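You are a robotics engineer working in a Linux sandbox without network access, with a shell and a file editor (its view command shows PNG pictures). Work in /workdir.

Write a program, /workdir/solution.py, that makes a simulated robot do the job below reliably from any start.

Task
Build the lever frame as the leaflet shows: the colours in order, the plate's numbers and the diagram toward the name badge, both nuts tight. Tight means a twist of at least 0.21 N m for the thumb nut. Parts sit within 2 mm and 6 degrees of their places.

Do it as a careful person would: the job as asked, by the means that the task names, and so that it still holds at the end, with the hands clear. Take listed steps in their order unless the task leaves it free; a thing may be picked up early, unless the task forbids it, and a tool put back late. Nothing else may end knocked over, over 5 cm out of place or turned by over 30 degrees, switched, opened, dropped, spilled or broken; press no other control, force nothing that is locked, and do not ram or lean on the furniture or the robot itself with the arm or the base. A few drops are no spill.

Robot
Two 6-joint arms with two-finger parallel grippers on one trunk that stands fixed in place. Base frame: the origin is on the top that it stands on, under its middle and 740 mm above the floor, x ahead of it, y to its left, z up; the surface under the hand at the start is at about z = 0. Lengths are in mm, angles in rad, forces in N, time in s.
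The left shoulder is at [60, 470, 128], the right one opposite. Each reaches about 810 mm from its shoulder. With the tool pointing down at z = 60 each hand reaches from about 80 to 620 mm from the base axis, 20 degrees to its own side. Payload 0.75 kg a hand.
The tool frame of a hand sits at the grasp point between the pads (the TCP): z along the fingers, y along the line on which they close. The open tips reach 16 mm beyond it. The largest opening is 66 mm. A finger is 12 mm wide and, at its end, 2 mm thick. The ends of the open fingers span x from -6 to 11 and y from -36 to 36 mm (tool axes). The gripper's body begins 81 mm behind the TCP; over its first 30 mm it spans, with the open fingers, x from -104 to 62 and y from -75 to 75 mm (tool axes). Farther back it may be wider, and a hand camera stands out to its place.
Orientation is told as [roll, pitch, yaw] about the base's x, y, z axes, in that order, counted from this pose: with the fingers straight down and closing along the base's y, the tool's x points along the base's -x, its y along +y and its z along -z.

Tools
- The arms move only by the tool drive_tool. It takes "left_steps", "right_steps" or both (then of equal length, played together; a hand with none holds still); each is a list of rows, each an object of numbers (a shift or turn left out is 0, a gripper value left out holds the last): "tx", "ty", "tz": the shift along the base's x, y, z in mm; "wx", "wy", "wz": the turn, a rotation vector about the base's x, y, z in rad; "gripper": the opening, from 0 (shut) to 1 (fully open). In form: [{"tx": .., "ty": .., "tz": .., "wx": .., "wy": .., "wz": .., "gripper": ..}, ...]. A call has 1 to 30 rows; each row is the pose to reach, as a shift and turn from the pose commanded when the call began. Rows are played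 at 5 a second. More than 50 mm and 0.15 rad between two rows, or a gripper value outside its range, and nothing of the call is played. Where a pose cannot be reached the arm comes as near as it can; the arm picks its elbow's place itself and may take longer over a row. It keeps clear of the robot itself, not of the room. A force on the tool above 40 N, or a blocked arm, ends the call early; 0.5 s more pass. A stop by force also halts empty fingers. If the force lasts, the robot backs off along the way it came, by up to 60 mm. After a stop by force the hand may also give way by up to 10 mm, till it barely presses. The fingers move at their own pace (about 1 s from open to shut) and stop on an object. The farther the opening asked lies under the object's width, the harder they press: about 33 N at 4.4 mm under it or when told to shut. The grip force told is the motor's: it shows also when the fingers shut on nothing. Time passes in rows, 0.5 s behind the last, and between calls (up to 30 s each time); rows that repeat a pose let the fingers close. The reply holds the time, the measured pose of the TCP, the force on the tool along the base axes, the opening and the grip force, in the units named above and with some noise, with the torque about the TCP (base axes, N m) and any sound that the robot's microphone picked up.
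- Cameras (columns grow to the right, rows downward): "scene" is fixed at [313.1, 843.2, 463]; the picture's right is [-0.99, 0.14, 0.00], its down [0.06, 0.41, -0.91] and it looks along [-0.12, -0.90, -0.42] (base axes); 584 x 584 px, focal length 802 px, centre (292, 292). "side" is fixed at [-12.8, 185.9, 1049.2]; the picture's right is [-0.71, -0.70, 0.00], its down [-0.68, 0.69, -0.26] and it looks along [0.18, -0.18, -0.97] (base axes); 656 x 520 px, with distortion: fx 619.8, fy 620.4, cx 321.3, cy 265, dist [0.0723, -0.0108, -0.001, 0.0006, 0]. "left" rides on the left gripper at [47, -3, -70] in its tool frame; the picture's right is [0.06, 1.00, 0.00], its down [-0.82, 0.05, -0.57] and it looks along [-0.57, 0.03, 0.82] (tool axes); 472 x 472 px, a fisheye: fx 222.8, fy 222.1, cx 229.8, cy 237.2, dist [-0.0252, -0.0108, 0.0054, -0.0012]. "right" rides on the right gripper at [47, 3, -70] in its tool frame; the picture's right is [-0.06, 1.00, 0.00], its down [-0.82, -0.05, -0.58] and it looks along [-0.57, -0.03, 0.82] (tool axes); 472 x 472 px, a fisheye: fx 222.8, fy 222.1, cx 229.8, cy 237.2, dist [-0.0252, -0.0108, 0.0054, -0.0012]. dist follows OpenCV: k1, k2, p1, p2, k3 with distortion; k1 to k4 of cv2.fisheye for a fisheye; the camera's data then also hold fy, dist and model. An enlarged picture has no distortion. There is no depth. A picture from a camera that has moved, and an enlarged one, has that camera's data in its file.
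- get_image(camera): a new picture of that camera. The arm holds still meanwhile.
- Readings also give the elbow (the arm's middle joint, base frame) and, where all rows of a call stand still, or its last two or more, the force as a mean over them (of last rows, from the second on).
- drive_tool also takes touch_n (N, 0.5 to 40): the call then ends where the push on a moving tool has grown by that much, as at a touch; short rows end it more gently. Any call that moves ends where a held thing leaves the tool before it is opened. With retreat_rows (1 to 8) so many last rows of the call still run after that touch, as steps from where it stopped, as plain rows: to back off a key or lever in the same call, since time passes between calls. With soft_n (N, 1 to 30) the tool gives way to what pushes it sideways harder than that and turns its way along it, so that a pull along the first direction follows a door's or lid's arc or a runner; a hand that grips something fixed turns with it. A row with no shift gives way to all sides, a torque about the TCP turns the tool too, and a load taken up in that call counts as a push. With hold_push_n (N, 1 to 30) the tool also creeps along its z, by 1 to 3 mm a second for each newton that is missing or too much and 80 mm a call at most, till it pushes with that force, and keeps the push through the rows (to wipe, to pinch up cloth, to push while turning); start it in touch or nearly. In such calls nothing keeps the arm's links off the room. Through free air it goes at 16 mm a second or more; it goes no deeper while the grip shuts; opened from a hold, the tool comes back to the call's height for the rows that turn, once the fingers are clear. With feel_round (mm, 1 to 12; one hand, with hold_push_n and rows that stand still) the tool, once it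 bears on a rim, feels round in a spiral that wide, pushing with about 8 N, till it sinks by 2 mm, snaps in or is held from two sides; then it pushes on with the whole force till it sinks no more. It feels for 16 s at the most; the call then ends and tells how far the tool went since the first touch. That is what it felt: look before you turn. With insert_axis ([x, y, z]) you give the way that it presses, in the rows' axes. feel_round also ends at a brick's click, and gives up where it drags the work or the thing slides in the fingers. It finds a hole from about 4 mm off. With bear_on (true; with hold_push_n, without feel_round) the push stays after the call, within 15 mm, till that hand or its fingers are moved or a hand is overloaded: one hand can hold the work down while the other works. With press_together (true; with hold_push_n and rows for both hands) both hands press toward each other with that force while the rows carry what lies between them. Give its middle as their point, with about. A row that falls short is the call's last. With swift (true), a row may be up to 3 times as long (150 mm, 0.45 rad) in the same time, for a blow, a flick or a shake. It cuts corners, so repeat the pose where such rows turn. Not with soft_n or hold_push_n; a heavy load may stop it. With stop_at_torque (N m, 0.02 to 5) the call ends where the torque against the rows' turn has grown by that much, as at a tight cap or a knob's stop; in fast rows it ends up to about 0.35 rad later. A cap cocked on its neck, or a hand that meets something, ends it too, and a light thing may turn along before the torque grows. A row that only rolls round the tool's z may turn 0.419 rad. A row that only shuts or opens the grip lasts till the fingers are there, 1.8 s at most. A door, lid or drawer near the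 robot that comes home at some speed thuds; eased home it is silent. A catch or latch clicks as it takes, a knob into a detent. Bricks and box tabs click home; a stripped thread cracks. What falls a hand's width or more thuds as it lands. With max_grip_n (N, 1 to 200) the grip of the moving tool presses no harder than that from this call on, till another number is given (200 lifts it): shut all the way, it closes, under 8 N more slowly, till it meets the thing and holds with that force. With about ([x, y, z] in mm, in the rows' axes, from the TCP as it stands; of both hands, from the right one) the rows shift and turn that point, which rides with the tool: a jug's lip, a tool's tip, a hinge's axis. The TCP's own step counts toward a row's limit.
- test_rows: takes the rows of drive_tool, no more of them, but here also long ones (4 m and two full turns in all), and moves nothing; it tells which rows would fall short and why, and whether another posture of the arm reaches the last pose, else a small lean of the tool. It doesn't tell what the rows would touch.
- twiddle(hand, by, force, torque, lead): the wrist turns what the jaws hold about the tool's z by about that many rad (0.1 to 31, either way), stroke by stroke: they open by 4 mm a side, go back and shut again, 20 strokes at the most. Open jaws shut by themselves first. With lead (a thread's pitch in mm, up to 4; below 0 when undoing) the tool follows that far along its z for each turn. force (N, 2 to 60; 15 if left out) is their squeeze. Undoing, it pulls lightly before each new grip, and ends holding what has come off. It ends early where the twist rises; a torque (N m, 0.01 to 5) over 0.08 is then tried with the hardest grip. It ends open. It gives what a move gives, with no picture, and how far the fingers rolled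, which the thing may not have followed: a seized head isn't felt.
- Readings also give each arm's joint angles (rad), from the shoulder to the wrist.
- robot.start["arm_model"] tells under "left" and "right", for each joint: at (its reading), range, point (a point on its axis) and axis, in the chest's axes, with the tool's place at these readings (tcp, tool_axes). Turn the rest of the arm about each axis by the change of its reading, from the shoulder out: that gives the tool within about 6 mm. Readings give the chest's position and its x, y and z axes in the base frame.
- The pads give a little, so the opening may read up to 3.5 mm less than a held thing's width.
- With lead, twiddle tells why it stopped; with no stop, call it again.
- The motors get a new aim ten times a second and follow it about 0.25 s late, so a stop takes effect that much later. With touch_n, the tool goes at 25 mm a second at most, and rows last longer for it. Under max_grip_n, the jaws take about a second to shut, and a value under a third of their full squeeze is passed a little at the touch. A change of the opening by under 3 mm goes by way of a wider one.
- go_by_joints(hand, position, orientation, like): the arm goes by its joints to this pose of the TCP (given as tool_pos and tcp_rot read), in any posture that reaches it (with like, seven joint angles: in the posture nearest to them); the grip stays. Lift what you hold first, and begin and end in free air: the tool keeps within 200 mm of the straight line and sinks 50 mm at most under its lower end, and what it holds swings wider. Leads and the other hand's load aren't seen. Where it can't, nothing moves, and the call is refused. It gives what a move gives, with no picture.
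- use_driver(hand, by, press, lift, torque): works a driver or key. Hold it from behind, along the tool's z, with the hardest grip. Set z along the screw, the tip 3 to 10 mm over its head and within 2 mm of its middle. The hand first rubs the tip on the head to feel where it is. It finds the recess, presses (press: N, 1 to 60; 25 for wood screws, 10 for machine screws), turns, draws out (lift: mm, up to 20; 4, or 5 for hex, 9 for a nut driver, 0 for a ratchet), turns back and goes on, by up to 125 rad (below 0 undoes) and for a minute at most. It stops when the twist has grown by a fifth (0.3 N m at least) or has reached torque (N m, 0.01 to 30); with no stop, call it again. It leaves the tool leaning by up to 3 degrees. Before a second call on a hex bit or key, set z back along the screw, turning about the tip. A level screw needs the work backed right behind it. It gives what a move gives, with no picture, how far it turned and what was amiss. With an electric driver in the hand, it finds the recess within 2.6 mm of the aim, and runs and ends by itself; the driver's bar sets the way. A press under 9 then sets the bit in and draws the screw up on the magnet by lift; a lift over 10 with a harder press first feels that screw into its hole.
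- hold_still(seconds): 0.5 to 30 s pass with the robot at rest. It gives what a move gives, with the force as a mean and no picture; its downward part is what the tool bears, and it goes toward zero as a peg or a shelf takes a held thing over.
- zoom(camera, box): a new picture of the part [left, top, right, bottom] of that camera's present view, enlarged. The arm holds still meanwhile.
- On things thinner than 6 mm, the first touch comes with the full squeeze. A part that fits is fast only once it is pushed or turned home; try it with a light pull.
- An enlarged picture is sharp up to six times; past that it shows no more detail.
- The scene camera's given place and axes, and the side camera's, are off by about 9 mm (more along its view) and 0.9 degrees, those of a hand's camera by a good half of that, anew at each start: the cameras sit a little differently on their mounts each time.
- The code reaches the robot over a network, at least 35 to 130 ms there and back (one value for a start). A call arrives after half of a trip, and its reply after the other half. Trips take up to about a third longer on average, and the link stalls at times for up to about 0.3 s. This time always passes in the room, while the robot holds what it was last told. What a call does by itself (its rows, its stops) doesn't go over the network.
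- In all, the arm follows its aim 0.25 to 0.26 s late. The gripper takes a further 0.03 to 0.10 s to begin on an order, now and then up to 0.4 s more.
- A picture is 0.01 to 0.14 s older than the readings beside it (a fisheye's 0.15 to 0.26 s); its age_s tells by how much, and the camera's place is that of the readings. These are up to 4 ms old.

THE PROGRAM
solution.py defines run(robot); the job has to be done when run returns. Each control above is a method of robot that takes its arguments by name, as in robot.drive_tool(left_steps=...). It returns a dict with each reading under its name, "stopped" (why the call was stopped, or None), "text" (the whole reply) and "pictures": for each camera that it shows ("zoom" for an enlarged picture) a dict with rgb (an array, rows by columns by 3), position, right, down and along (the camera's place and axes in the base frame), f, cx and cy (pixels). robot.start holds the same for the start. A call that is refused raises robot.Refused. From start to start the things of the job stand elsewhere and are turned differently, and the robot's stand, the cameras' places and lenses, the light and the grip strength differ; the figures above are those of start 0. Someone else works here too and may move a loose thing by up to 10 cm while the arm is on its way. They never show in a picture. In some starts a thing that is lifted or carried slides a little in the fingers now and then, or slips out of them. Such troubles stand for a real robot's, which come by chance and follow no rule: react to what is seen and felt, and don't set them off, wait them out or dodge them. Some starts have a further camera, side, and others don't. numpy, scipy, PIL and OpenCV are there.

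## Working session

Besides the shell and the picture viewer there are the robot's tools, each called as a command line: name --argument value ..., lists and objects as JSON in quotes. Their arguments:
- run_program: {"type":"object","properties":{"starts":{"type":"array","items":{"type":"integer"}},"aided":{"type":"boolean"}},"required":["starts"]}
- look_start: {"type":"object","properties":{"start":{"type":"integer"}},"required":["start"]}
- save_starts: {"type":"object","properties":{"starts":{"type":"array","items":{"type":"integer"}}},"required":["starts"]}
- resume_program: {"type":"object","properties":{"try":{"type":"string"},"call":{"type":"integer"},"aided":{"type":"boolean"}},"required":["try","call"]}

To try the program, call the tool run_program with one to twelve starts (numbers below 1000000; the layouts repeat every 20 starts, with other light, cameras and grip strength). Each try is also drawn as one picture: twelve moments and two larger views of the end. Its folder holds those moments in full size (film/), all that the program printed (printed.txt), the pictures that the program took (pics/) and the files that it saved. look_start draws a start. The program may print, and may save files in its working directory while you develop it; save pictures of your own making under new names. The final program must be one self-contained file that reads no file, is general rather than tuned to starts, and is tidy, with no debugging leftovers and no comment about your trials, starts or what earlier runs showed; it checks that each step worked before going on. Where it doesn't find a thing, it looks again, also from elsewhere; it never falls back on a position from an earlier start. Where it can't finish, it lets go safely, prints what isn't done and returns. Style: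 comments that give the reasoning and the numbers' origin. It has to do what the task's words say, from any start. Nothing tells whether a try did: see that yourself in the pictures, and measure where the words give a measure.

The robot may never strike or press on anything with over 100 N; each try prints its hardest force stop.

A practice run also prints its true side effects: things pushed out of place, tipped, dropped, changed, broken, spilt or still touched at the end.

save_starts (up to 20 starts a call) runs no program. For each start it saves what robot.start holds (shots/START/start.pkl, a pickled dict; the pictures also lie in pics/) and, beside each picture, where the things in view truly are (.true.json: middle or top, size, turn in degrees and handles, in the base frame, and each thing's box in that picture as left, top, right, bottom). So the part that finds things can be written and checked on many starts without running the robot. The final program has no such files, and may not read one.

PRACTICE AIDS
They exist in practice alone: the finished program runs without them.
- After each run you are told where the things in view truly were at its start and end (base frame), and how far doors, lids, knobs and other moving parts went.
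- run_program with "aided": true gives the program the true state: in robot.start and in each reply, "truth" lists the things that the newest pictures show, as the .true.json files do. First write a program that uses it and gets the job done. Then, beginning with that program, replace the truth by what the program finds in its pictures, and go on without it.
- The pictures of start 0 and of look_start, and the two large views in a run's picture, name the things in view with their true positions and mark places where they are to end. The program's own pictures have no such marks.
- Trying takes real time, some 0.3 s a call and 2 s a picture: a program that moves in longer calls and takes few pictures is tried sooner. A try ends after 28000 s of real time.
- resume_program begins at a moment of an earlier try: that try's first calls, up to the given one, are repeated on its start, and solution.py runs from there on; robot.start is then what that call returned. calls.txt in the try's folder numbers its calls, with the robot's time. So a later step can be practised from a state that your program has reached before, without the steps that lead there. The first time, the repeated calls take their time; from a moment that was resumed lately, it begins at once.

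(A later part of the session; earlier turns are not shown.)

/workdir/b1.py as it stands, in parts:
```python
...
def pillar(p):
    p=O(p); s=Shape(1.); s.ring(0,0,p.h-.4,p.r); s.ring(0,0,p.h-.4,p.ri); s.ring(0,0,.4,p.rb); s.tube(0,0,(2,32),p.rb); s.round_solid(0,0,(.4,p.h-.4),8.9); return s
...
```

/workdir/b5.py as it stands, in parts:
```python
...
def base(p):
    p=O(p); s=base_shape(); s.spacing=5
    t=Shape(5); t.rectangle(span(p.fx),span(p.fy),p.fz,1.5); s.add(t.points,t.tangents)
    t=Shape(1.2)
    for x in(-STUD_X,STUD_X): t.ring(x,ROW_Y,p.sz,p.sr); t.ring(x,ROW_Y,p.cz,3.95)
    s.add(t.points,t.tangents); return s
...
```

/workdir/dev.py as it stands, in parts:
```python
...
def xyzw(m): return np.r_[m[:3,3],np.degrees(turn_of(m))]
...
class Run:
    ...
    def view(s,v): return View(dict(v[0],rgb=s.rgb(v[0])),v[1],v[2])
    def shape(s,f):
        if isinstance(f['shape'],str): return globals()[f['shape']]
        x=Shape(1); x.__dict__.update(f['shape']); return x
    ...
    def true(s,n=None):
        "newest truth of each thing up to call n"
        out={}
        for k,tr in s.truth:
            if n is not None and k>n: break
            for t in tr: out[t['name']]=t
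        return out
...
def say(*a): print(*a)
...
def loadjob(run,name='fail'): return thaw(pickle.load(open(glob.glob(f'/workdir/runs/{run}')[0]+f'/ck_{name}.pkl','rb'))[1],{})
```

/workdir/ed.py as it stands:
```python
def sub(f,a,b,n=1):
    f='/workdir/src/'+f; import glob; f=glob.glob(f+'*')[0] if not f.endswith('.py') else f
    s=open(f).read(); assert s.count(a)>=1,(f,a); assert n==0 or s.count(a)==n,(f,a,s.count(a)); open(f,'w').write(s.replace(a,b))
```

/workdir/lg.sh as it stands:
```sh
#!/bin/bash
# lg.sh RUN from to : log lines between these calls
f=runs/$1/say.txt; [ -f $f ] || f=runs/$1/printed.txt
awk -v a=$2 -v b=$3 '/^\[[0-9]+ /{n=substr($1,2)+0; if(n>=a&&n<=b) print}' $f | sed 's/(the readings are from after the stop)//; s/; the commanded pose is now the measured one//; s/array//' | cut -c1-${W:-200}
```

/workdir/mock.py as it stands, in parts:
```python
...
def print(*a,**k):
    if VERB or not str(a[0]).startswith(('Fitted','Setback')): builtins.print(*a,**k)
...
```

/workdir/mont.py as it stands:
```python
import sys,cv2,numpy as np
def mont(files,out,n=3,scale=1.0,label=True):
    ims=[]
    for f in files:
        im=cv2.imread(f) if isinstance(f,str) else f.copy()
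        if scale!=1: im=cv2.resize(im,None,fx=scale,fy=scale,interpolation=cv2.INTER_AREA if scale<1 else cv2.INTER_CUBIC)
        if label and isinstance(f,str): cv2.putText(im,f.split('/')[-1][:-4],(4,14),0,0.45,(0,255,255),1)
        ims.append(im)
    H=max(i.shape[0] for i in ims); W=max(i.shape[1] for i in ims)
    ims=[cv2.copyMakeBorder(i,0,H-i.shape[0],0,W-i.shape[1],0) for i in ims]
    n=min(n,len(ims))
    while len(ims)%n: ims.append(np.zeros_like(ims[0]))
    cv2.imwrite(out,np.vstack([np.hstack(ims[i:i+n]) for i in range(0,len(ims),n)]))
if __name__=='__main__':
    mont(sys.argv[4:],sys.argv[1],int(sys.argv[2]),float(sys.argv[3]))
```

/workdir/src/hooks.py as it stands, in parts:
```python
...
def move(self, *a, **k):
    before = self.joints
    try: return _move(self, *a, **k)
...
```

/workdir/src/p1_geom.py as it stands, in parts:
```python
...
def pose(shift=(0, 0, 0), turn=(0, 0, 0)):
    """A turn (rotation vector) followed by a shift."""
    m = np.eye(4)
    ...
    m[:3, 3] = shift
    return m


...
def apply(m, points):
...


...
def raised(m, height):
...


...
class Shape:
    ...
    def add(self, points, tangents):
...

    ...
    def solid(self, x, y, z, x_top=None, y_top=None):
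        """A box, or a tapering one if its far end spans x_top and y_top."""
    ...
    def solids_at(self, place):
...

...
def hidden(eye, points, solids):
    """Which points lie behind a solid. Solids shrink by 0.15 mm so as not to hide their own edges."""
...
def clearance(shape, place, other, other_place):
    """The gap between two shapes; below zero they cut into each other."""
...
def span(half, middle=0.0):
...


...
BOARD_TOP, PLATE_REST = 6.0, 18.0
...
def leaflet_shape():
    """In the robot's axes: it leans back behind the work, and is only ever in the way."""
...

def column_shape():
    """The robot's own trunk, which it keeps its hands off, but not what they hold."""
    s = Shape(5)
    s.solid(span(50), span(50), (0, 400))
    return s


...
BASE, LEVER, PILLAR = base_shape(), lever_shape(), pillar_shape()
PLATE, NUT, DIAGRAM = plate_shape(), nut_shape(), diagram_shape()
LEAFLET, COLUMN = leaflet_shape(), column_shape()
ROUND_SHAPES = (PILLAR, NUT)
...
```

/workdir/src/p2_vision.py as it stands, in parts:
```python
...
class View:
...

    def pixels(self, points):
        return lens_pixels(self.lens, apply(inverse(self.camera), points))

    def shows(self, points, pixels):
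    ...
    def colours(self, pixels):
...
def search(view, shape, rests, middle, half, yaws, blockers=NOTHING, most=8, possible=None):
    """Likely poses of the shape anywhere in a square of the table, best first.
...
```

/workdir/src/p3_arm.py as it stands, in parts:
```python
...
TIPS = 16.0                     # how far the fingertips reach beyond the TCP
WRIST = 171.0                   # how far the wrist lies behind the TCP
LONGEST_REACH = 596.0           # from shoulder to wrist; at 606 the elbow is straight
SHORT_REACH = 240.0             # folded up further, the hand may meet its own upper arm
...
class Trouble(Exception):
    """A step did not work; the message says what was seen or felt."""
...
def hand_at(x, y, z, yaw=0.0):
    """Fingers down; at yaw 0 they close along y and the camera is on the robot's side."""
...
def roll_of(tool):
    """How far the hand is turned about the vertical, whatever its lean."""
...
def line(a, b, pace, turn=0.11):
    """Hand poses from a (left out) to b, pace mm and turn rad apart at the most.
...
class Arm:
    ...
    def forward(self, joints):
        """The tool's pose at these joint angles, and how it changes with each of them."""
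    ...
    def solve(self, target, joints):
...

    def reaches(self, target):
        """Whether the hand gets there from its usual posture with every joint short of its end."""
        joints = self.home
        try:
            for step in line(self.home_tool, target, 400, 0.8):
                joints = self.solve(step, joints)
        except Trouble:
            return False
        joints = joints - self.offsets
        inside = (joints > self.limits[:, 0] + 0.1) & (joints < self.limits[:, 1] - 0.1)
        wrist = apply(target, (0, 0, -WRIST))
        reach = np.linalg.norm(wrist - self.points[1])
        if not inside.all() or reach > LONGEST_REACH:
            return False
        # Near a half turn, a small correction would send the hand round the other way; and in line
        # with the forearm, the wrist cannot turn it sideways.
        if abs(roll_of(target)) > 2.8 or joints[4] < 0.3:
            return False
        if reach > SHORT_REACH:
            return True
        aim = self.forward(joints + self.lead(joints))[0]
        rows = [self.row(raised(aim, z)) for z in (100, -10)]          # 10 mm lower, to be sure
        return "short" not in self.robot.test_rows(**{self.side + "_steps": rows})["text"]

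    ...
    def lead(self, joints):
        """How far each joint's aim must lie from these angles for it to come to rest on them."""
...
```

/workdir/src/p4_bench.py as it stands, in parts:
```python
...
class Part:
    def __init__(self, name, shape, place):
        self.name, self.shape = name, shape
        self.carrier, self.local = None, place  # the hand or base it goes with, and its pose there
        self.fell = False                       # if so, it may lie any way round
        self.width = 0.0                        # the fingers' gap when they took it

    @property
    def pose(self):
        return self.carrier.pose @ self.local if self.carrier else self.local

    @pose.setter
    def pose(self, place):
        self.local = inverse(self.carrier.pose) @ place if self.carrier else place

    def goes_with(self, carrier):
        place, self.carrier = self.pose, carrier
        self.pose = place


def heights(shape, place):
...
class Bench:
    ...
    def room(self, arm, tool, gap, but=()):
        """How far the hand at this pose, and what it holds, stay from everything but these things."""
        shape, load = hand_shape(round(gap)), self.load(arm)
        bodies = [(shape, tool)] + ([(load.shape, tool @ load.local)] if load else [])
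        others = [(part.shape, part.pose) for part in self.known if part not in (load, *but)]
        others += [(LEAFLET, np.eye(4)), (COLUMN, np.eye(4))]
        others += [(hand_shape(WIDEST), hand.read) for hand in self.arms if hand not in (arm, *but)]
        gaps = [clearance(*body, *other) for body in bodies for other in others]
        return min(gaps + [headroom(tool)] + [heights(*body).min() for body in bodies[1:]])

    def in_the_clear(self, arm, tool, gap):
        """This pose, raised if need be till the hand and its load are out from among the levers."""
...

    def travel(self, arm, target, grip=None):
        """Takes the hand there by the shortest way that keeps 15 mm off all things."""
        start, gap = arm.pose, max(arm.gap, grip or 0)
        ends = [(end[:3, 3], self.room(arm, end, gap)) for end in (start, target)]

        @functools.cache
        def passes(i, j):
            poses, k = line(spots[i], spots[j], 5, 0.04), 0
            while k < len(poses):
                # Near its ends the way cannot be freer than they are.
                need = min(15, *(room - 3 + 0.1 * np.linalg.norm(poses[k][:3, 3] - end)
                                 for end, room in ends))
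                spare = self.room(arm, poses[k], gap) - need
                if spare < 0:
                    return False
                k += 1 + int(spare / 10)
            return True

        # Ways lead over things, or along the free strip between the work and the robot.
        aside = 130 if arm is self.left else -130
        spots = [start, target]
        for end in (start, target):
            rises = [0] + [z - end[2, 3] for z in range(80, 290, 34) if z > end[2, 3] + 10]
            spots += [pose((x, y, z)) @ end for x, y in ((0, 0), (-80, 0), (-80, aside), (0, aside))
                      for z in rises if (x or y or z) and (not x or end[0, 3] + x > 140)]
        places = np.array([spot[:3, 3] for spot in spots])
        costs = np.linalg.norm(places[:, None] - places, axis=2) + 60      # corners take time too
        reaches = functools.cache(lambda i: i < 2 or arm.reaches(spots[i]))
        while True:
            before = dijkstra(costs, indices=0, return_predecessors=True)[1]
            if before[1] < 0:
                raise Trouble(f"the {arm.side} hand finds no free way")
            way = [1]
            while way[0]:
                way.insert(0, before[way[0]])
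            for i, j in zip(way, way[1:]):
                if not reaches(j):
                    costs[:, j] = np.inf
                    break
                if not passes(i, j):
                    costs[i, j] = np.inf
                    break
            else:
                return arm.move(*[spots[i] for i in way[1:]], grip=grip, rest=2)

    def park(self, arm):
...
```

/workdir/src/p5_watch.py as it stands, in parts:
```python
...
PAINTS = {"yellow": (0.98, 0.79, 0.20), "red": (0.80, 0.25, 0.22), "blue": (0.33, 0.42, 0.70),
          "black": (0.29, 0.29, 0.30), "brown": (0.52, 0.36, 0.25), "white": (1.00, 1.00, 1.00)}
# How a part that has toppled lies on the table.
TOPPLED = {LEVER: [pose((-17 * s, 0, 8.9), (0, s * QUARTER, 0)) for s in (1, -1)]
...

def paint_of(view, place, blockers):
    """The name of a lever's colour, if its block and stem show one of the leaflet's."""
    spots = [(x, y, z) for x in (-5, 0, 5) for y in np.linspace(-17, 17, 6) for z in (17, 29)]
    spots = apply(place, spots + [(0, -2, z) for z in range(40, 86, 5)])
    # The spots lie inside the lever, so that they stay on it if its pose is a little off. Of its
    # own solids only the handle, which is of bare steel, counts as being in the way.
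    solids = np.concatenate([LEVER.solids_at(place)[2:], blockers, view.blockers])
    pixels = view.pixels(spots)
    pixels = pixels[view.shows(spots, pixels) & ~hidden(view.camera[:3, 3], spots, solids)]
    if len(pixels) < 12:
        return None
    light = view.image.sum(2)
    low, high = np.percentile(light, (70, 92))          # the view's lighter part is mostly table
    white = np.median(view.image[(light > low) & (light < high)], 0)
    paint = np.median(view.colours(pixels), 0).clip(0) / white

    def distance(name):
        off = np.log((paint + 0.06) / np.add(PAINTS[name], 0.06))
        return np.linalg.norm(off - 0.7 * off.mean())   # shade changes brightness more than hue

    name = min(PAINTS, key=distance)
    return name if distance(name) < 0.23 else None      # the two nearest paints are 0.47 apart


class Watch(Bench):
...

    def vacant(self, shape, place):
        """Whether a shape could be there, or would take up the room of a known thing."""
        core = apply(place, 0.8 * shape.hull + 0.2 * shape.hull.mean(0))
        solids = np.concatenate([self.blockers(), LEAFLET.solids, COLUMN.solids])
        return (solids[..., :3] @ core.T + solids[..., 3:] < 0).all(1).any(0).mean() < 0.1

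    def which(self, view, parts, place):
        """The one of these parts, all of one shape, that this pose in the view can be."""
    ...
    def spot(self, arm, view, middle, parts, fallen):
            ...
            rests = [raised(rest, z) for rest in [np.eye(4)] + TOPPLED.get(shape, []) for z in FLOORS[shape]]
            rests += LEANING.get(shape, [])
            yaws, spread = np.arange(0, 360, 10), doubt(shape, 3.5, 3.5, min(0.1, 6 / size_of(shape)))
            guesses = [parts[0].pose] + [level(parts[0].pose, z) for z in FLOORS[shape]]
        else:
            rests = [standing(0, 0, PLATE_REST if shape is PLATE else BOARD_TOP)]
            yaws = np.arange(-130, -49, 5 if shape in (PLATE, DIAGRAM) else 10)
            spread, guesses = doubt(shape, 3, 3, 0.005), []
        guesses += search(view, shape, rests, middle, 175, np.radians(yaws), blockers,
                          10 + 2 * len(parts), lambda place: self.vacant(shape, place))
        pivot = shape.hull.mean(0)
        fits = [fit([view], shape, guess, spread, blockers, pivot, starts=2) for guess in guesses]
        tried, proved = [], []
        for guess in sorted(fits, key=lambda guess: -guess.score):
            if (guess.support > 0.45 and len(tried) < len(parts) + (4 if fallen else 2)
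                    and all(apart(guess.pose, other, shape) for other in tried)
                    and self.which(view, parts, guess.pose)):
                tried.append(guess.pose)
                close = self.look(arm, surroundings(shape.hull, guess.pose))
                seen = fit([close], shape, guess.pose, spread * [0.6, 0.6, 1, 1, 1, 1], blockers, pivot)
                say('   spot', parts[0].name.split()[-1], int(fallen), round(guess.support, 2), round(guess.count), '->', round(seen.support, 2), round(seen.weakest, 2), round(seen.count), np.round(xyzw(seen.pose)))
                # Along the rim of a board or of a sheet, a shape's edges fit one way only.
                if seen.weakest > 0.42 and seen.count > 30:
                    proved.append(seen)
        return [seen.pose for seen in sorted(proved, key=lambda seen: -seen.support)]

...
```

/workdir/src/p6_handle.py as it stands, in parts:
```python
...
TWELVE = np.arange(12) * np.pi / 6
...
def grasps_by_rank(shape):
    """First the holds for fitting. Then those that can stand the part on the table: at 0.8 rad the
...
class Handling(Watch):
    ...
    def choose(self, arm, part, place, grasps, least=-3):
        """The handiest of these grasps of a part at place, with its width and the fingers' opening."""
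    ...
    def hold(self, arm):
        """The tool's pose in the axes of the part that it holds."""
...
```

```bash
cd /workdir && cat > ta.py <<'EOF'
from dev import *
job=loadjob('030_start40','trouble421')
class R:
    def test_rows(s,**k): return {'text':'ok'}
for a in job.arms: a.robot=R()
nut=job.nuts[0]; print(xyzw(nut.pose), xyzw(job.base.pose), [p.name for p in job.known])
for rank,gr in enumerate(grasps_by_rank(NUT)):
    for arm in job.arms:
        c=job.choose(arm,nut,nut.pose,gr)
        if c:
            tool=nut.pose@c[0]; print(rank,arm.side,xyzw(tool),np.degrees(roll_of(tool)),tool[:3,2],c[1:],job.room(arm,tool,c[2],(nut,)))
            over=heights(NUT,nut.pose).max()-apply(tool,(0,0,TIPS))[2]
            for h in range(0,150,15):
                t=raised(tool,h); 
                j=arm.home
                for s in line(arm.home_tool,t,400,0.8): j=arm.solve(s,j)
                print('  ',h,round(job.room(arm,t,c[2])),arm.reaches(t),j)
print(xyzw(job.left.pose),xyzw(job.right.pose))
EOF
python3 ta.py | cut -c1-250; ./lg.sh 030_start32 296 312
```

```text
[200.29 -21.06  14.84 177.33  11.93   0.55] [270.94  35.36   0.46  -0.12   0.08 -84.96] ['base', 'red lever', 'black lever', 'yellow lever', 'blue lever', 'brown lever', 'diagram', 'pillar', 'pillar', 'nut', 'white lever', 'plate', 'nut']
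2 left [197.24 -23.33  19.57 -47.32 135.85  13.05] 38.412106366213706 [ 0.49  0.34 -0.8 ] (29, 39) -2.5816609264824493
   0 -3 True [ 1.5   0.92  0.93 -0.54  1.65  2.23]
   15 5 True [ 1.5   0.9   0.91 -0.54  1.68  2.21]
   30 13 True [ 1.5   0.89  0.89 -0.55  1.71  2.19]
   45 14 True [ 1.5   0.87  0.87 -0.55  1.74  2.17]
   60 17 True [ 1.5   0.86  0.84 -0.55  1.77  2.15]
   75 22 True [ 1.5   0.85  0.81 -0.56  1.81  2.13]
   90 22 True [ 1.5   0.84  0.77 -0.57  1.85  2.1 ]
   105 22 True [ 1.5   0.84  0.73 -0.57  1.89  2.08]
   120 22 True [ 1.5   0.84  0.67 -0.58  1.93  2.05]
   135 22 True [ 1.5   0.85  0.6  -0.6   1.98  2.01]
2 right [197.24 -23.33  19.57 -47.32 135.85  13.05] 38.412106366213706 [ 0.49  0.34 -0.8 ] (29, 39) -2.5816609264824493
   0 -3 True [ 1.47  0.37  1.97 -0.98  0.58  1.58]
   15 5 True [ 1.47  0.33  1.96 -0.93  0.61  1.52]
   30 13 True [ 1.47  0.3   1.95 -0.88  0.63  1.46]
   45 14 True [ 1.47  0.27  1.93 -0.83  0.66  1.4 ]
   60 17 True [ 1.47  0.24  1.91 -0.79  0.69  1.35]
   75 22 True [ 1.47  0.22  1.89 -0.75  0.73  1.3 ]
   90 22 True [ 1.47  0.19  1.87 -0.72  0.76  1.25]
   105 22 True [ 1.47  0.17  1.85 -0.69  0.8   1.21]
   120 22 True [ 1.47  0.15  1.82 -0.66  0.83  1.17]
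   135 22 True [ 1.47  0.13  1.79 -0.64  0.87  1.13]
[291.84 306.59 225.73  -0.27 179.87  -0.11] [ 290.1  -307.75  221.33   -0.33 -179.95    0.5 ]
[296 432s] sight plate 0.78 [-0. 0. -0.1 -0.1 -0.1 -0. ] 49.3
[297 432s]  base 0.94 132 [ 0.2 0.2 -0. -0. 0.1 0. ]
[298 434s] over [ 0.1 0. 75.7 0.1 0.2 -0. ]
[300 436s] sight plate 0.75 [-0.1 -0. -0. -0.1 -0.1 0. ] 49.3
[300 436s] PAST 72.0 0 [ 0.2 -0.7 67.1 0.1 0.1 0. ] -4.5
[302 439s] sight plate 0.8 [ 0. 0. -0.1 -0.1 0. 0.1] 49.3
[302 439s] PAST 57.5 0 [-0.5 -0.3 56.4 0.4 0.5 0.1] 0.3
[304 444s] sight plate 0.72 [ 0. -0. -0.2 -0.1 -0.2 0. ] 49.3
[304 444s] PAST 57.5 1.5 [ 0.9 0.3 55.2 0.2 0.3 0. ] -1.5
[306 450s] sight plate 0.79 [-0. 0.1 -0.8 -0.1 -0.9 -0.1] 49.3
[306 450s] PAST 57.5 2.5 [ 0.6 -0.1 55.5 0.5 -0.7 -0.1] -0.2
[309 459s] sight plate 0.76 [ 0.1 0.1 -1.5 -0.1 -1.4 -0.1] 49.3
[309 459s] PAST 57.5 3.5 [ 0.5 -0.1 55.6 0.3 -1.1 -0.2] 0.9
[311 462s] checkpoint trouble310
[311 462s] TROUBLE the plate catches on a stud ('thought', ([280., 53., 56., -0., -1., -76.]), 'true', [([274.0, 54.0, 55.0], -76.0, 0)], 'base', [([292.0, 59.0, 36.0], -76.0, 0)])
```

```bash
cd /workdir && cat mock.py | head -220; cat mocks.sh ed.py
```

```text
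"""Logic test without the simulator: ideal vision, a crude world. python3 mock.py START SEED [slip] [move] [-v]"""
import sys,pickle,json,glob,time,collections
import numpy as np, cv2
for f in sorted(glob.glob('/workdir/src/p[0-9]*.py')): exec(compile(open(f).read(),f,'exec'))
np.set_printoptions(precision=1,suppress=True,linewidth=170)
VERB='-v' in sys.argv; args=[a for a in sys.argv[1:] if a[0]!='-']
START,SEED=int(args[0]),int(args[1]); SLIP=float(args[2]) if len(args)>2 else 0; MOVE=float(args[3]) if len(args)>3 else 0
ONLY=args[4] if len(args)>4 else ''
rng=np.random.default_rng(SEED)
def xyzw(m): return np.r_[m[:3,3],np.degrees(turn_of(m))]
def say(*a):
    if VERB or a[0] in('TROUBLE',): print(f'[{R.n} {R.t:.0f}]',*a)
def report(job,part=None): return ''
class Thing:
    def __init__(s,name,shape,p): s.name,s.shape,s.pose,s.holder,s.local=name,shape,p,None,None
SH={'base':BASE,'signal':LEVER,'pillar':PILLAR,'plate':PLATE,'nut':NUT,'diagram':DIAGRAM}
W=[]
for c in ['scene','side','left','right']:
    try: th=json.load(open(f'shots/{START}/pics/000_{c}.true.json'))['things']
    except FileNotFoundError: continue
    for t in th:
        sh=next((v for k,v in SH.items() if k in t['name']),None)
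        if sh and not any(np.linalg.norm(w.pose[:2,3]-t['centre'][:2])<3 for w in W):
            W.append(Thing(t['name'],sh,standing(*t['centre'][:2],{BASE:0,PLATE:18}.get(sh,6),np.radians(t['yaw']))))
assert len(W)==13,len(W)
B=next(w for w in W if w.shape is BASE)
class Refused(Exception): pass
class Robot:
    Refused=Refused
    def __init__(s):
        s.start=pickle.load(open(f'shots/{START}/start.pkl','rb')); s.t=0; s.n=0; s.k={}; s.calls=collections.Counter(); s.bumps={}
        for side in('left','right'):
            k=object.__new__(Arm); k.side=side; m,ch=s.start['arm_model'][side],np.array(s.start['chest position'])
            k.home=np.array(m['at'])[JOINTS]; k.points=np.array(m['point'])[JOINTS]+ch; k.axes=unit(np.array(m['axis'])[JOINTS]); k.limits=np.array(m['range'])[JOINTS]
            k.home_tool=from_axes(*m['tool_axes'],m['tcp']+ch); k.q=k.home.copy(); k.gap=66.; k.cmd=hand_at(*k.home_tool[:3,3]); k.qc=k.solve(k.cmd,k.q); k.bias=k.qc-k.q-DROOP*s.reach(k); k.tq=0.02
            k.pic=s.start['pictures'][side]; k.mount=inverse(k.home_tool)@camera_of(k.pic); k.nut=None; k.squeeze=200; s.k[side]=k
    def reach(s,k): return np.linalg.norm((apply(k.forward(k.q)[0],(0,0,-110))-k.points[1])[:2])/400
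    def reply(s,name,dt):
        s.n+=1; s.t+=dt+0.15; s.calls[name]+=1; out=dict(stopped=None,text='',time=s.t)
        for side,k in s.k.items():
            m=k.forward(k.q)[0]; r=(m@POINTING_DOWN)[:3,:3]
            out[side+'_tool_pos']=m[:3,3]; out[side+'_tcp_rot']=[np.arctan2(r[2,1],r[2,2]),-np.arcsin(r[2,0]),np.arctan2(r[1,0],r[0,0])]
            out[side+'_joint angles']=np.insert(k.q,2,0); out[side+'_finger_gap']=k.gap; out[side+'_ft_torque']=[0,0,k.tq]
        return out
    def hold_still(s,seconds): return s.reply('hold',seconds)
    def test_rows(s,**k): return s.reply('test',0)
    def get_image(s,camera,name=None):
        k=s.k[camera]; c=k.forward(k.q)[0]@k.mount; out=s.reply('pic',0)
        out['pictures']={name or camera:dict(k.pic,position=c[:3,3],right=c[:3,0],down=c[:3,1],along=c[:3,2])}; return out
    def zoom(s,camera,box):
        assert 0<=box[0]<box[2]<=472 and 0<=box[1]<box[3]<=472,box
        return s.get_image(camera,'zoom')
    def land(s,w,fall):
        w.holder=None; loc=inverse(B.pose)@w.pose
        if not fall:
            seats={LEVER:[standing(x,ROW_Y,18) for x in SOCKET_X],PILLAR:[standing(x,ROW_Y,18) for x in(-122,122)],NUT:[standing(x,ROW_Y,65) for x in(-122,122)],PLATE:[standing(0,ROW_Y,PLATE_Z)],DIAGRAM:[standing(0,44,18)]}[w.shape]
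            for seat in seats:
                if np.linalg.norm(loc[:3,3]-seat[:3,3])<6:
                    w.pose=B.pose@seat
                    if w.shape in ROUND_SHAPES: w.pose=level(w.pose@standing(0,0,0,yaw_of(loc)),seat[2,3])
                    elif abs(wrap(yaw_of(loc)))>0.2: print('!! WRONG WAY ROUND',w.name)
                    return
            h=heights(w.shape,w.pose).min()
            if h>4: print('!! let go in the air',w.name,h)
            if tilt_of(w.pose)<0.15: w.pose=level(w.pose,0)
            else: w.pose=raised(w.pose,-h)
            if VERB: print('   put down',w.name,xyzw(w.pose))
            return
        rests=[np.eye(4)]+TOPPLED.get(w.shape,[])*3
        for _ in range(200):
            p=standing(*(w.pose[:2,3]+rng.normal(size=2)*(30+_)),0,rng.uniform(-np.pi,np.pi) if w.shape not in(PLATE,DIAGRAM) else yaw_of(w.pose)+rng.normal()*.2)@rests[rng.integers(len(rests))]
            if all(clearance(w.shape,p,o.shape,o.pose)>1 for o in W if o is not w) and clearance(w.shape,p,LEAFLET,np.eye(4))>1: break
        w.pose=p; print(f'[{s.n}] ** dropped',w.name,xyzw(p))
    def fingers(s,k,g):
        tool=k.forward(k.q)[0]; held=next((w for w in W if w.holder is k),None)
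        if g>k.gap+1 or g>60:
            k.gap=g; k.nut=None
            if held: s.land(held,False)
        elif g<k.gap-1 and not held and not k.nut:
            pts=np.array([(x,y,z) for x in(-1,3.7,8.5) for z in(4,8,11,13,15.5) for y in np.arange(-k.gap/2,k.gap/2,.25)])
            for w in W:
                if w is B: continue
                so=w.shape.solids_at(w.pose); ins=(so[...,:3]@apply(tool,pts).T+so[...,3:]<0).all(1).any(0)
                if ins.any():
                    lo,hi=pts[ins,1].min(),pts[ins,1].max()
                    if hi-lo<g: continue
                    k.gap=hi-lo-.5
                    if w.shape is NUT and k.gap>23: k.gap=28.
                    if w.shape is PILLAR and 13<k.gap<18: k.gap=17.
                    VERB and print('   grasp',w.name,xyzw(inverse(w.pose)@tool@POINTING_DOWN),lo,hi); loc=inverse(B.pose)@w.pose
                    if w.shape is NUT and abs(abs(loc[0,3])-122)<1 and abs(loc[1,3]-ROW_Y)<1: k.nut=w; return
                    w.holder=k; w.local=inverse(tool)@w.pose; w.local[1,3]-=(lo+hi)/2; w.pose=tool@w.local; return
            k.gap=g
    def drive_tool(s,left_steps=None,right_steps=None,max_grip_n=None):
        k=s.k['left' if left_steps else 'right']; rows=left_steps or right_steps; assert 1<=len(rows)<=30; c0=k.cmd; dt=0.5
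        if max_grip_n: k.squeeze=max_grip_n
        for r in rows:
            c=moved(c0,np.array([r[a] for a in('tx','ty','tz','wx','wy','wz')])); d=difference(c,k.cmd)
            assert np.linalg.norm(d[:3])<=50 and np.linalg.norm(d[3:])<=0.15,d
            k.cmd=c; dt+=0.2; before=k.forward(k.q)[0]
            try: k.qc=k.solve(c,k.qc)
            except Trouble: print('!! unreachable row',c[:3,3])
            if (k.qc<k.limits[:,0]).any() or (k.qc>k.limits[:,1]).any(): s.bumps.setdefault((k.side,'joint limit'),(s.n,k.qc.round(2))); 
            rc=s.reach(k); aim=k.qc-k.bias-DROOP*rc; lag=FRICTION_LAG*[1,rc,1,1,1,1]
            k.q=np.clip(k.q,aim-lag,aim+lag); tool=k.forward(k.q)[0]
            if 'gripper' in r: assert 0<=r['gripper']<=1; s.fingers(k,r['gripper']*66); dt+=0.6
            k.tq=0.02 if not k.nut else k.tq
            if k.nut:
                turn=-difference(tool,before)[5]; z=k.nut.pose[2,3]-turn*4/6.283; k.nut.pose[2,3]=max(z,NUT_Z)
                if z<NUT_Z: k.tq=min(k.tq+turn*1.43,0.2 if k.squeeze<20 else .42)
            for w in W:
                if w.holder is k:
                    w.pose=tool@w.local
                    if ONLY in w.name and heights(w.shape,w.pose).min()>30 and np.linalg.norm(d[:3])>15 and rng.random()<SLIP: s.land(w,True); k.gap=0.3
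            held=next((w for w in W if w.holder is k),None); o=s.k['right' if k.side=='left' else 'left']
            for nm,sh,p in [('hand',hand_shape(round(k.gap)),tool)]+([(held.name,held.shape,held.pose)] if held else []):
                for n2,s2,p2 in [(w.name,w.shape,w.pose) for w in W if w is not held and w is not k.nut]+[('leaflet',LEAFLET,np.eye(4)),('other hand',hand_shape(66),o.forward(o.q)[0])]:
                    if np.linalg.norm(p2[:3,3]-p[:3,3])>330 and n2!='leaflet': continue
                    fitting=nm!='hand' and(n2==B.name or 'plate' in nm and('signal' in n2 or 'pillar' in n2))
                    g=clearance(sh,p,s2,p2)
                    if g<-2.5 and not fitting: s.bumps.setdefault((k.side,nm,n2),(s.n,round(g,1)))
                if heights(sh,p).min()<-3: s.bumps.setdefault((k.side,nm,'table'),(s.n,round(heights(sh,p).min(),1)))
            if MOVE and not held and np.linalg.norm(d[:3])>20 and rng.random()<MOVE:
                free=[w for w in W if not w.holder and ONLY in w.name and w is not B and np.linalg.norm((w.pose-B.pose)[:2,3])>140]
                if free:
                    w=min(free,key=lambda w:np.linalg.norm((w.pose-tool)[:2,3]))
                    for _ in range(50):
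                        p=moved(w.pose,np.r_[rng.uniform(-70,70,2),0,0,0,rng.normal()*.2])
                        if all(clearance(w.shape,p,o.shape,o.pose)>5 for o in W if o is not w) and clearance(w.shape,p,LEAFLET,np.eye(4))>5 and clearance(w.shape,p,hand_shape(66),tool)>5: w.pose=p; print(f'[{s.n}] ** moved',w.name,xyzw(p)); break
        return s.reply('drive',dt)
R=Robot()
def fit(views,shape,guess,spread,blockers=NOTHING,pivot=(0,0,0),starts=4):
    if shape not in SH.values(): return Fit(np.eye(4),110,100,.9,np.eye(6)*1e3)
    for w in W:
        if w.shape is shape:
            p=w.pose; d=difference(inverse(guess)@p,np.eye(4))
            if shape in ROUND_SHAPES:
                per=np.pi/6 if shape is NUT else 1e-3; p=p@standing(0,0,0,-(d[5]-wrap(d[5],per))); d=difference(inverse(guess)@p,np.eye(4)); d[5]=0
            d[:3]=apply(inverse(guess)@p,pivot)-pivot
            if (np.abs(d)<3.5*np.array(spread)+[.5,.5,.5,.01,.01,.01]).all():
                n=sum(Outline(v,shape,p,blockers).weights.sum() for v in views)
                if n>=8: return Fit(p,n,.9*n,.8,np.diag([100]*3+[1e7]*3))
    return Fit(guess,100,30,.2,np.eye(6))
def search(view,shape,rests,middle,half,yaws,blockers=NOTHING,most=8,possible=None):
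    out=[]
    for w in W:
        if w.shape is shape and np.abs(w.pose[:2,3]-middle).max()<half and not w.holder and(possible is None or possible(w.pose)):
            ok=any(np.linalg.norm(difference(standing(*w.pose[:2,3],0,y)@standing(0,0,r[2,3])@from_axes(*r[:3,:3].T,(0,0,0)),w.pose)*[0,0,.025,1,1,1])<.35 for y in yaws for r in rests) or shape in ROUND_SHAPES and any(abs(tilt_of(r)-tilt_of(w.pose))<.2 and abs(r[2,3]-w.pose[2,3])<12 for r in rests)
            if ok and Outline(view,shape,w.pose,blockers).weights.sum()>.15*len(shape.points): out.append(w.pose)
    return out[:most]
def paint_of(view,place,blockers): return min(W,key=lambda w:np.linalg.norm((w.pose-place)[:3,3])).name.split()[0]
import builtins
def print(*a,**k):
    if VERB or not str(a[0]).startswith(('Fitted','Setback')): builtins.print(*a,**k)
t=time.time(); run(R)
print('start',START,'seed',SEED,'sim',round(R.t),'cpu',round(time.time()-t),dict(R.calls),'\n bumps',R.bumps)
bad=[w.name for w in W if w is not B and (np.abs((inverse(B.pose)@w.pose)[:2,3])>[130,50]).any() or w.holder]
print(' ends',[k.forward(k.q)[0][:3,3] for k in R.k.values()],'OFF:',bad)
#!/bin/bash
# mocks.sh "args" "args" ... two at a time
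printf '%s\n' "$@" | xargs -P2 -I{} sh -c 'OMP_NUM_THREADS=1 OPENBLAS_NUM_THREADS=1 timeout 280 python3 /workdir/mock.py {} > "/tmp/mk_{}.txt" 2>&1'
for a in "$@"; do echo "== $a"; cut -c1-200 "/tmp/mk_$a.txt" | tail -${N:-14}; done
def sub(f,a,b,n=1):
    f='/workdir/src/'+f; import glob; f=glob.glob(f+'*')[0] if not f.endswith('.py') else f
    s=open(f).read(); assert s.count(a)>=1,(f,a); assert n==0 or s.count(a)==n,(f,a,s.count(a)); open(f,'w').write(s.replace(a,b))
```

```bash
cd /workdir && cat > ta.py <<'EOF'
from dev import *
job=loadjob('030_start40','trouble421')
class R:
    def test_rows(s,**k): return {'text':'ok'}
for a in job.arms: a.robot=R()
nut=job.nuts[0]; arm=job.left
c=job.choose(arm,nut,nut.pose,grasps_by_rank(NUT)[2]); tool=nut.pose@c[0]
over=heights(NUT,nut.pose).max()-apply(tool,(0,0,TIPS))[2]
t=job.in_the_clear(arm,raised(tool,over+18),39); print(xyzw(t),job.room(arm,t,66),job.room(arm,t,39))
for z in range(80,290,34):
    for y in (0,130):
        p=pose((0,y,z-t[2,3]))@t; print(z,y,arm.reaches(p),round(job.room(arm,p,66)),end=' | ')
    print()
EOF
python3 ta.py | cut -c1-250
```

```text
[197.24 -23.33  45.64 -47.32 135.85  13.05] 5.394048106539307 10.259721256792215
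80 0 True 13 | 80 130 True 5 | 
114 0 True 22 | 114 130 True 6 | 
148 0 True 22 | 148 130 True 6 | 
182 0 False 22 | 182 130 True 6 | 
216 0 False 22 | 216 130 True 6 | 
250 0 False 22 | 250 130 True 6 | 
284 0 False 22 | 284 130 True 16 | 
```

```bash
cd /workdir && cat > ta.py <<'EOF'
from dev import *
import re
for d in sorted(glob.glob('runs/030_start*')):
    r=Run(d[5:]); L=open(d+'/say.txt').read().splitlines(); on=False; out=[]
    for l in L:
        if 'STEP' in l: on='plate' in l
        if on and ('PAST' in l or 'CONFIRM' in l or ' base' in l[:22]):
            n=int(l.split()[0][1:]); t=r.true(n).get('slotted plate')
            if 'PAST' in l: out.append(l.split('] ',1)[1][5:]+f" T{t['foot_top_z'] if 'foot_top_z' in t else t['centre'][2]-2.5}")
            elif 'CONFIRM' in l: out.append('C '+l.split()[-1])
    print(d[-2:],' | '.join(re.sub(r'\[.*?\] ','',o,1) for o in out))
EOF
python3 ta.py | cut -c1-330; grep -h "CONFIRM" runs/030_start*/say.txt | awk '{k=$4; if($5=="lever")k="lever"; n[k]++; s[k]+=$NF; q[k]+=$NF*$NF; if(!(k in m)||$NF>m[k])m[k]=$NF} END{for(k in n) print k,n[k],s[k]/n[k],sqrt(q[k]/n[k]-(s[k]/n[k])^2),m[k]}'
```

```text
31 139.0 0 -6.6 T[130.0, 137.0] | 72.0 0 -7.7 T[61.0, 69.0] | 57.5 0 -4.4 T[52.0, 58.0] | C -0.1
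32 139.0 0 -7.0 T[131.0, 138.0] | 72.0 0 -4.5 T[67.0, 73.0] | 57.5 0 0.3 T[55.0, 63.0] | 57.5 1.5 -1.5 T[55.0, 61.0] | 57.5 2.5 -0.2 T[53.0, 63.0] | 57.5 3.5 0.9 T[52.0, 64.0] | 57.5 0 -4.7 T[52.0, 58.0] | C 0.3
34 
36 139.0 0 -9.5 T[128.0, 135.0] | 72.0 0 -6.2 T[64.0, 70.0] | 57.5 0 -1.9 T[52.0, 58.0] | 57.5 1.5 -3.0 T[52.0, 58.0] | C 0.4
39 139.0 0 -8.1 T[130.0, 136.0] | 72.0 0 -3.8 T[65.0, 73.0] | 57.5 0 0.7 T[52.0, 63.0] | 57.5 1.5 1.3 T[52.0, 64.0] | 57.5 2.5 -3.2 T[53.0, 59.0] | C 0.1
40 139.0 0 -6.7 T[131.0, 137.0] | 72.0 0 -6.2 T[64.0, 71.0] | 57.5 0 0.8 T[52.0, 63.0] | 57.5 1.5 -4.3 T[52.0, 58.0] | C 0.5
44 139.0 0 -7.5 T[130.0, 137.0] | 72.0 0 -4.7 T[66.0, 72.0] | 57.5 0 0.7 T[57.0, 63.0] | 57.5 1.5 0.8 T[57.0, 63.0] | 57.5 2.5 -3.6 T[53.0, 59.0] | C 0.2
45 139.0 0 -3.0 T[135.0, 141.0] | 72.0 0 -6.3 T[64.0, 70.0] | 57.5 0 0.7 T[57.0, 63.0] | 57.5 1.5 0.6 T[58.0, 63.0] | 57.5 2.5 -4.1 T[52.0, 58.0] | C -0.1
46 139.0 0 -7.5 T[131.0, 137.0] | 72.0 0 -4.7 T[67.0, 72.0] | 57.5 0 -1.9 T[53.0, 60.0] | 57.5 1.5 -2.4 T[53.0, 60.0] | 57.5 2.5 0.9 T[53.0, 63.0] | 57.5 3.5 -3.4 T[53.0, 59.0] | C -0.1
47 139.0 0 -7.9 T[129.0, 136.0] | 72.0 0 -8.5 T[62.0, 68.0] | 57.5 0 -3.6 T[52.0, 58.0] | C 0.0
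48 139.0 0 -5.6 T[132.0, 139.0] | 72.0 0 -7.0 T[63.0, 70.0] | 57.5 0 -4.3 T[52.0, 58.0] | C 0.4
49 
pillar 22 -0.254545 1.66971 1.3
nut 122 -0.845082 1.05505 1.7
plate 10 0.16 0.22 0.5
lever 72 -0.275 0.560692 1.6
diagram 9 0.511111 0.321263 1.0/workdir/ta.py:11: DeprecationWarning: 'count' is passed as positional argument
  print(d[-2:],' | '.join(re.sub(r'\[.*?\] ','',o,1) for o in out))
```

```bash
cd /workdir && cat > ta.py <<'EOF'
from dev import *
SP={'PILLAR':[(x,y,z) for x,y in((-4,0),(4,0),(0,4),(0,-4)) for z in range(5,31,5)],
    'NUT':[(r*np.cos(a),r*np.sin(a),9) for r in(8,11) for a in TWELVE],
    'PLATE':[(x,y,2.5) for x in range(-120,121,30) for y in(-6,6,18)]}
NM={'PILLAR':'pillar','NUT':'nut','PLATE':'plate'}
res={}
for name in ['030_start%d'%s for s in (31,32,34,36,39,40,44,45,46,47,48,49)]:
    r=Run(name); cache={}; cnt={}
    for f in r.fits:
        sh=f['shape']
        if not isinstance(sh,str) or sh not in SP or len(f['views'])!=1 or f['views'][0][0].get('model')!='fisheye' or f['support']<0.45 or f['count']<15: continue
        n=f['views'][0][0]['call']
        if n not in cache:
            if len(cache)>12: continue
            v=r.view(f['views'][0]); light=v.image.sum(2); lo,hi=np.percentile(light,(70,92)); cache[n]=v,np.median(v.image[(light>lo)&(light<hi)],0)
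        v,white=cache[n]; sp=apply(f['pose'],SP[sh]); px=v.pixels(sp); px=px[v.shows(sp,px)&~hidden(v.camera[:3,3],sp,np.concatenate([f['blockers'],v.blockers]))]
        if len(px)<8: continue
        paint=np.median(v.colours(px),0).clip(0)/white
        c=apply(f['pose'],globals()[sh].hull.mean(0))
        T=[t['centre'] for k,tr in r.truth if n-3<=k<=n+12 for t in tr if NM[sh] in t['name']]
        true=bool(T) and np.linalg.norm(np.array(T)-c,axis=1).min()<9
        l=np.log(paint+0.06); res.setdefault((sh,true),[]).append((l[0]-l[1],l[2]-l[1],l.mean()))
for k,v in sorted(res.items()):
    v=np.array(v); print(k,len(v)); print(np.percentile(v,[0,5,25,50,75,95,100],axis=0).T)
EOF
python3 ta.py | cut -c1-330
```

```text
('NUT', np.False_) 30
[[-0.01  0.06  0.08  0.08  0.1   0.17  0.22]
 [-0.95 -0.91 -0.19 -0.18 -0.16 -0.13  0.04]
 [-0.92 -0.47 -0.28 -0.09 -0.    0.06  0.08]]
('NUT', np.True_) 27
[[ 0.15  0.17  0.2   0.21  0.22  0.23  0.25]
 [-1.06 -1.   -0.94 -0.93 -0.9  -0.88 -0.87]
 [-0.8  -0.62 -0.58 -0.49 -0.46 -0.28 -0.22]]
('PILLAR', np.False_) 138
[[-0.03  0.01  0.1   0.11  0.2   0.27  0.3 ]
 [-1.02 -0.94 -0.3  -0.19 -0.18 -0.01  0.07]
 [-1.76 -0.61 -0.51 -0.26 -0.13 -0.04  0.08]]
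('PILLAR', np.True_) 35
[[-0.04 -0.03 -0.01  0.05  0.07  0.08  0.1 ]
 [-0.15 -0.14 -0.1  -0.05  0.02  0.04  0.1 ]
 [-0.65 -0.46 -0.14 -0.12 -0.08  0.03  0.14]]
('PLATE', np.False_) 105
[[-0.23 -0.21 -0.17  0.03  0.08  0.21  0.29]
 [-0.31 -0.23 -0.16 -0.07 -0.04  0.01  0.21]
 [-1.07 -0.99 -0.7  -0.54 -0.19 -0.04  0.1 ]]
('PLATE', np.True_) 20
[[-0.22 -0.22 -0.21 -0.2  -0.2  -0.12 -0.12]
 [-0.07 -0.07 -0.06 -0.05 -0.04 -0.04 -0.03]
 [-0.77 -0.77 -0.74 -0.7  -0.64 -0.63 -0.62]]
```

```bash
cd /workdir && cat > e.py <<'EOF'
from ed import sub
# 1. the arms' feet
sub('p1','''def column_shape():
    """The robot's own trunk, which it keeps its hands off, but not what they hold."""
    s = Shape(5)
    s.solid(span(50), span(50), (0, 400))
    return s
''','''def trunk_shape():
    """The robot's column and its arms' feet. It keeps its hands off them, but not what they hold."""
    s = Shape(5)
    s.solid(span(50), span(50), (0, 400))
    for y in (-470, 470):
        s.solid(span(95, 60), span(95, y), (0, 72))
        s.solid(span(50, 60), span(50, y), (72, 180))
    return s
''')
sub('p1','LEAFLET, COLUMN = leaflet_shape(), column_shape()','LEAFLET, TRUNK = leaflet_shape(), trunk_shape()')
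sub('p4','(COLUMN, np.eye(4))','(TRUNK, np.eye(4))')
sub('p5','COLUMN.solids','TRUNK.solids')
# 2. joints along the way
sub('p3','''    def reaches(self, target):
        """Whether the hand gets there from its usual posture with every joint short of its end."""
        joints = self.home
        try:
            for step in line(self.home_tool, target, 400, 0.8):
                joints = self.solve(step, joints)
        except Trouble:
            return False
        joints = joints - self.offsets
        inside = (joints > self.limits[:, 0] + 0.1) & (joints < self.limits[:, 1] - 0.1)
        wrist = apply(target, (0, 0, -WRIST))
        reach = np.linalg.norm(wrist - self.points[1])
        if not inside.all() or reach > LONGEST_REACH:
            return False
        # Near a half turn, a small correction would send the hand round the other way; and in line
        # with the forearm, the wrist cannot turn it sideways.
        if abs(roll_of(target)) > 2.8 or joints[4] < 0.3:
            return False
        if reach > SHORT_REACH:
            return True
        aim = self.forward(joints + self.lead(joints))[0]
''','''    def posture(self, target, margin):
        """The joint angles for this pose in the usual posture, if they keep margin from their ends.

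        In line with the forearm the wrist cannot turn the hand sideways, so that counts as an end."""
        joints = self.home
        try:
            for step in line(self.home_tool, target, 400, 0.8):
                joints = self.solve(step, joints)
        except Trouble:
            return None
        joints = joints - self.offsets
        spare = np.r_[joints - self.limits[:, 0], self.limits[:, 1] - joints, (joints[4] - 0.15) / 3]
        return joints if spare.min() > margin and abs(joints[3]) < 1.7 - margin else None

    def reaches(self, target):
        """Whether the hand gets there, with room for small corrections. Near a roll of half a turn,
        one of those would send it round the other way."""
        reach = np.linalg.norm(apply(target, (0, 0, -WRIST)) - self.points[1])
        joints = self.posture(target, 0.1) if reach < LONGEST_REACH else None
        if joints is None or abs(roll_of(target)) > 2.8:
            return False
        if reach > SHORT_REACH:
            return True
        aim = self.forward(joints + self.lead(joints))[0]
''')
# 3. travel
sub('p4','''    def travel(self, arm, target, grip=None):
        """Takes the hand there by the shortest way that keeps 15 mm off all things."""
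        start, gap = arm.pose, max(arm.gap, grip or 0)
        ends''','''    def way(self, arm, target, gap, margin):
        """The corners of the shortest way there that keeps margin off all things, if there is one."""
        start = arm.pose
        ends''')
sub('p4','need = min(15, *(room - 3 + 0.1 * np.linalg.norm(poses[k][:3, 3] - end)\n                                 for end, room in ends))','need = min(margin, *(room - 3 + 0.1 * np.linalg.norm(poses[k][:3, 3] - end)\n                                     for end, room in ends))')
sub('p4','''                k += 1 + int(spare / 10)
            return True
''','''                k += 1 + int(spare / 10)
            return all(arm.posture(place, 0.04) is not None for place in poses[5:-1:6])
''')
sub('p4','''        for end in (start, target):
            rises''','''        upright = [hand_at(*end[:3, 3], roll_of(end)) for end in spots if end[2, 2] > -0.94]
        for end in spots + upright:
            rises''')
sub('p4','''                raise Trouble(f"the {arm.side} hand finds no free way")
''','''                return None
''')
sub('p4','''                return arm.move(*[spots[i] for i in way[1:]], grip=grip, rest=2)
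''','''                return [spots[i] for i in way[1:]]

    def travel(self, arm, target, grip=None):
        """At full pace the hand strays up to 10 mm from its line; through a narrow gap it goes slowly."""
        for margin, pace in ((15, 35), (6, 12)):
            way = self.way(arm, target, max(arm.gap, grip or 0), margin)
            if way:
                return arm.move(*way, pace=pace, grip=grip, rest=2)
        raise Trouble(f"the {arm.side} hand finds no free way")
''')
# 5. tints
sub('p5','''def paint_of(view, place, blockers):
    """The name of a lever's colour, if its block and stem show one of the leaflet's."""
    spots = [(x, y, z) for x in (-5, 0, 5) for y in np.linspace(-17, 17, 6) for z in (17, 29)]
    spots = apply(place, spots + [(0, -2, z) for z in range(40, 86, 5)])
    # The spots lie inside the lever, so that they stay on it if its pose is a little off. Of its
    # own solids only the handle, which is of bare steel, counts as being in the way.
    solids = np.concatenate([LEVER.solids_at(place)[2:], blockers, view.blockers])
    pixels = view.pixels(spots)
    pixels = pixels[view.shows(spots, pixels) & ~hidden(view.camera[:3, 3], spots, solids)]
    if len(pixels) < 12:
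        return None
    light = view.image.sum(2)
    low, high = np.percentile(light, (70, 92))          # the view's lighter part is mostly table
    white = np.median(view.image[(light > low) & (light < high)], 0)
    paint = np.median(view.colours(pixels), 0).clip(0) / white

    def distance(name):
        off = np.log((paint + 0.06) / np.add(PAINTS[name], 0.06))
        return np.linalg.norm(off - 0.7 * off.mean())   # shade changes brightness more than hue

    name = min(PAINTS, key=distance)
    return name if distance(name) < 0.23 else None      # the two nearest paints are 0.47 apart
''','''def colour_at(view, spots, blockers):
    """The logarithms of the red, green and blue at these spots, as a share of the table's.

    The spots lie inside a part, so that they stay on it if its pose is a little off."""
    solids, pixels = np.concatenate([blockers, view.blockers]), view.pixels(spots)
    pixels = pixels[view.shows(spots, pixels) & ~hidden(view.camera[:3, 3], spots, solids)]
    if len(pixels) < 12:
        return np.full(3, np.nan)
    return np.log(np.median(view.colours(pixels), 0).clip(0) / view.white + 0.06)


def paint_of(view, place, blockers):
    """The name of a lever's colour, if its block and stem show one of the leaflet's."""
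    spots = [(x, y, z) for x in (-5, 0, 5) for y in np.linspace(-17, 17, 6) for z in (17, 29)]
    spots = apply(place, spots + [(0, -2, z) for z in range(40, 86, 5)])
    # Of its own solids only the handle, which is of bare steel, counts as being in the way.
    paint = colour_at(view, spots, np.concatenate([LEVER.solids_at(place)[2:], blockers]))

    def distance(name):
        off = paint - np.log(np.add(PAINTS[name], 0.06))
        return np.linalg.norm(off - 0.7 * off.mean())   # shade changes brightness more than hue

    name = min(PAINTS, key=distance)
    return name if distance(name) < 0.23 else None      # the two nearest paints are 0.47 apart


def looks_like(view, shape, place, blockers):
    """Whether the shape's own colour shows there. By its edges, an empty rim could be a pillar."""
    if shape not in TINTS:
        return True
    red, green, blue = colour_at(view, apply(place, (shape.hull + shape.hull.mean(0)) / 2), blockers)
    return all(low < tint < high for tint, (low, high) in zip((red - green, blue - green), TINTS[shape]))
''')
sub('p5','''# How a part that has toppled lies on the table.''','''# Steel, brass and green paint: the ranges of red less green and of blue less green (see colour_at).
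TINTS = {PILLAR: ((-0.12, 0.13), (-0.16, 0.2)), NUT: ((0.05, 0.5), (-1.7, -0.5)),
         PLATE: ((-0.5, -0.06), (-0.25, 0.15))}
# How a part that has toppled lies on the table.''')
sub('p2','''    def pixels(self, points):
        return lens_pixels''','''    @functools.cached_property
    def white(self):
        """The colour of the picture's lighter part, which is mostly table."""
        light = self.image.sum(2)
        low, high = np.percentile(light, (70, 92))
        return np.median(self.image[(light > low) & (light < high)], 0)

    def pixels(self, points):
        return lens_pixels''')
sub('p5','''        guesses += search(view, shape, rests, middle, 175, np.radians(yaws), blockers,
                          10 + 2 * len(parts), lambda place: self.vacant(shape, place))
''','''
        def possible(place):
            return self.vacant(shape, place) and (not fallen or looks_like(view, shape, place, blockers))

        guesses += search(view, shape, rests, middle, 175, np.radians(yaws), blockers,
                          10 + 2 * len(parts), possible)
''')
sub('p5','''                    and self.which(view, parts, guess.pose)):
                tried''','''                    and possible(guess.pose) and self.which(view, parts, guess.pose)):
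                tried''')
sub('p5','''        """Whether a shape could be there, or would take up the room of a known thing."""
''','''        """Whether a shape could be there: not in the room of a known thing, and not in mid-air."""
        if heights(shape, place).min() > PLATE_REST + 8 and clearance(shape, place, *self.frame) > 10:
            return False
''')
sub('p5','''    def vacant(self, shape, place):''','''    @property
    def frame(self):
        return FRAME, self.base.pose

    def vacant(self, shape, place):''')
EOF
python3 e.py && grep -n "examine" -A16 src/p5_watch.py | sed -n 1,24p
```

```text
229:    def examine(self, shape, place):
230-        """One picture tells badly how high a fallen part lies, how it leans and which way round it
231-        is; four from different sides tell it well. Returns its pose, or None if they don't show it."""
232-        pivot, blockers = shape.hull.mean(0), self.blockers()
233-        views = [self.look(arm, surroundings(shape.hull, place, 14))
234-                 for arm, _ in itertools.islice(self.lookouts(apply(place, pivot)[:2]), 4)]
235-        spread, best = doubt(shape, 5, 5, min(0.13, 8 / size_of(shape))), Fit(place)
236-        turned = pose((0, 0, 2 * pivot[2]), (np.pi, 0, 0)) if shape is NUT else standing(0, 0, 0, np.pi)
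237-        for turn, share in ((np.eye(4), 1), (turned, 1), (np.eye(4), 0.5), (turned, 0.5)):
238-            seen = fit(views, shape, best.pose @ turn, share * spread, blockers, pivot)
239:            say('     examine', round(seen.support, 2), round(seen.weakest, 2), round(seen.score), np.round(xyzw(seen.pose)), round(np.degrees(tilt_of(seen.pose))))
240-            if seen.score > best.score and heights(shape, seen.pose).min() > -3.5:
241-                best = seen
242-        return at_rest(views[0], shape, best.pose, 0, 0) if best.support > 0.55 else None
243-
244-    def note(self, view, parts, place):
245-        part = self.which(view, parts, place)
246-        if part:
247-            say('FOUND', part.name, np.round(xyzw(place), 1))
248-            part.carrier, part.pose, part.fell = None, place, False
249-            self.known.append(part)
250-
251-    def find(self, parts):
252-        """Looks for parts that lie near each other, till all are found."""
```

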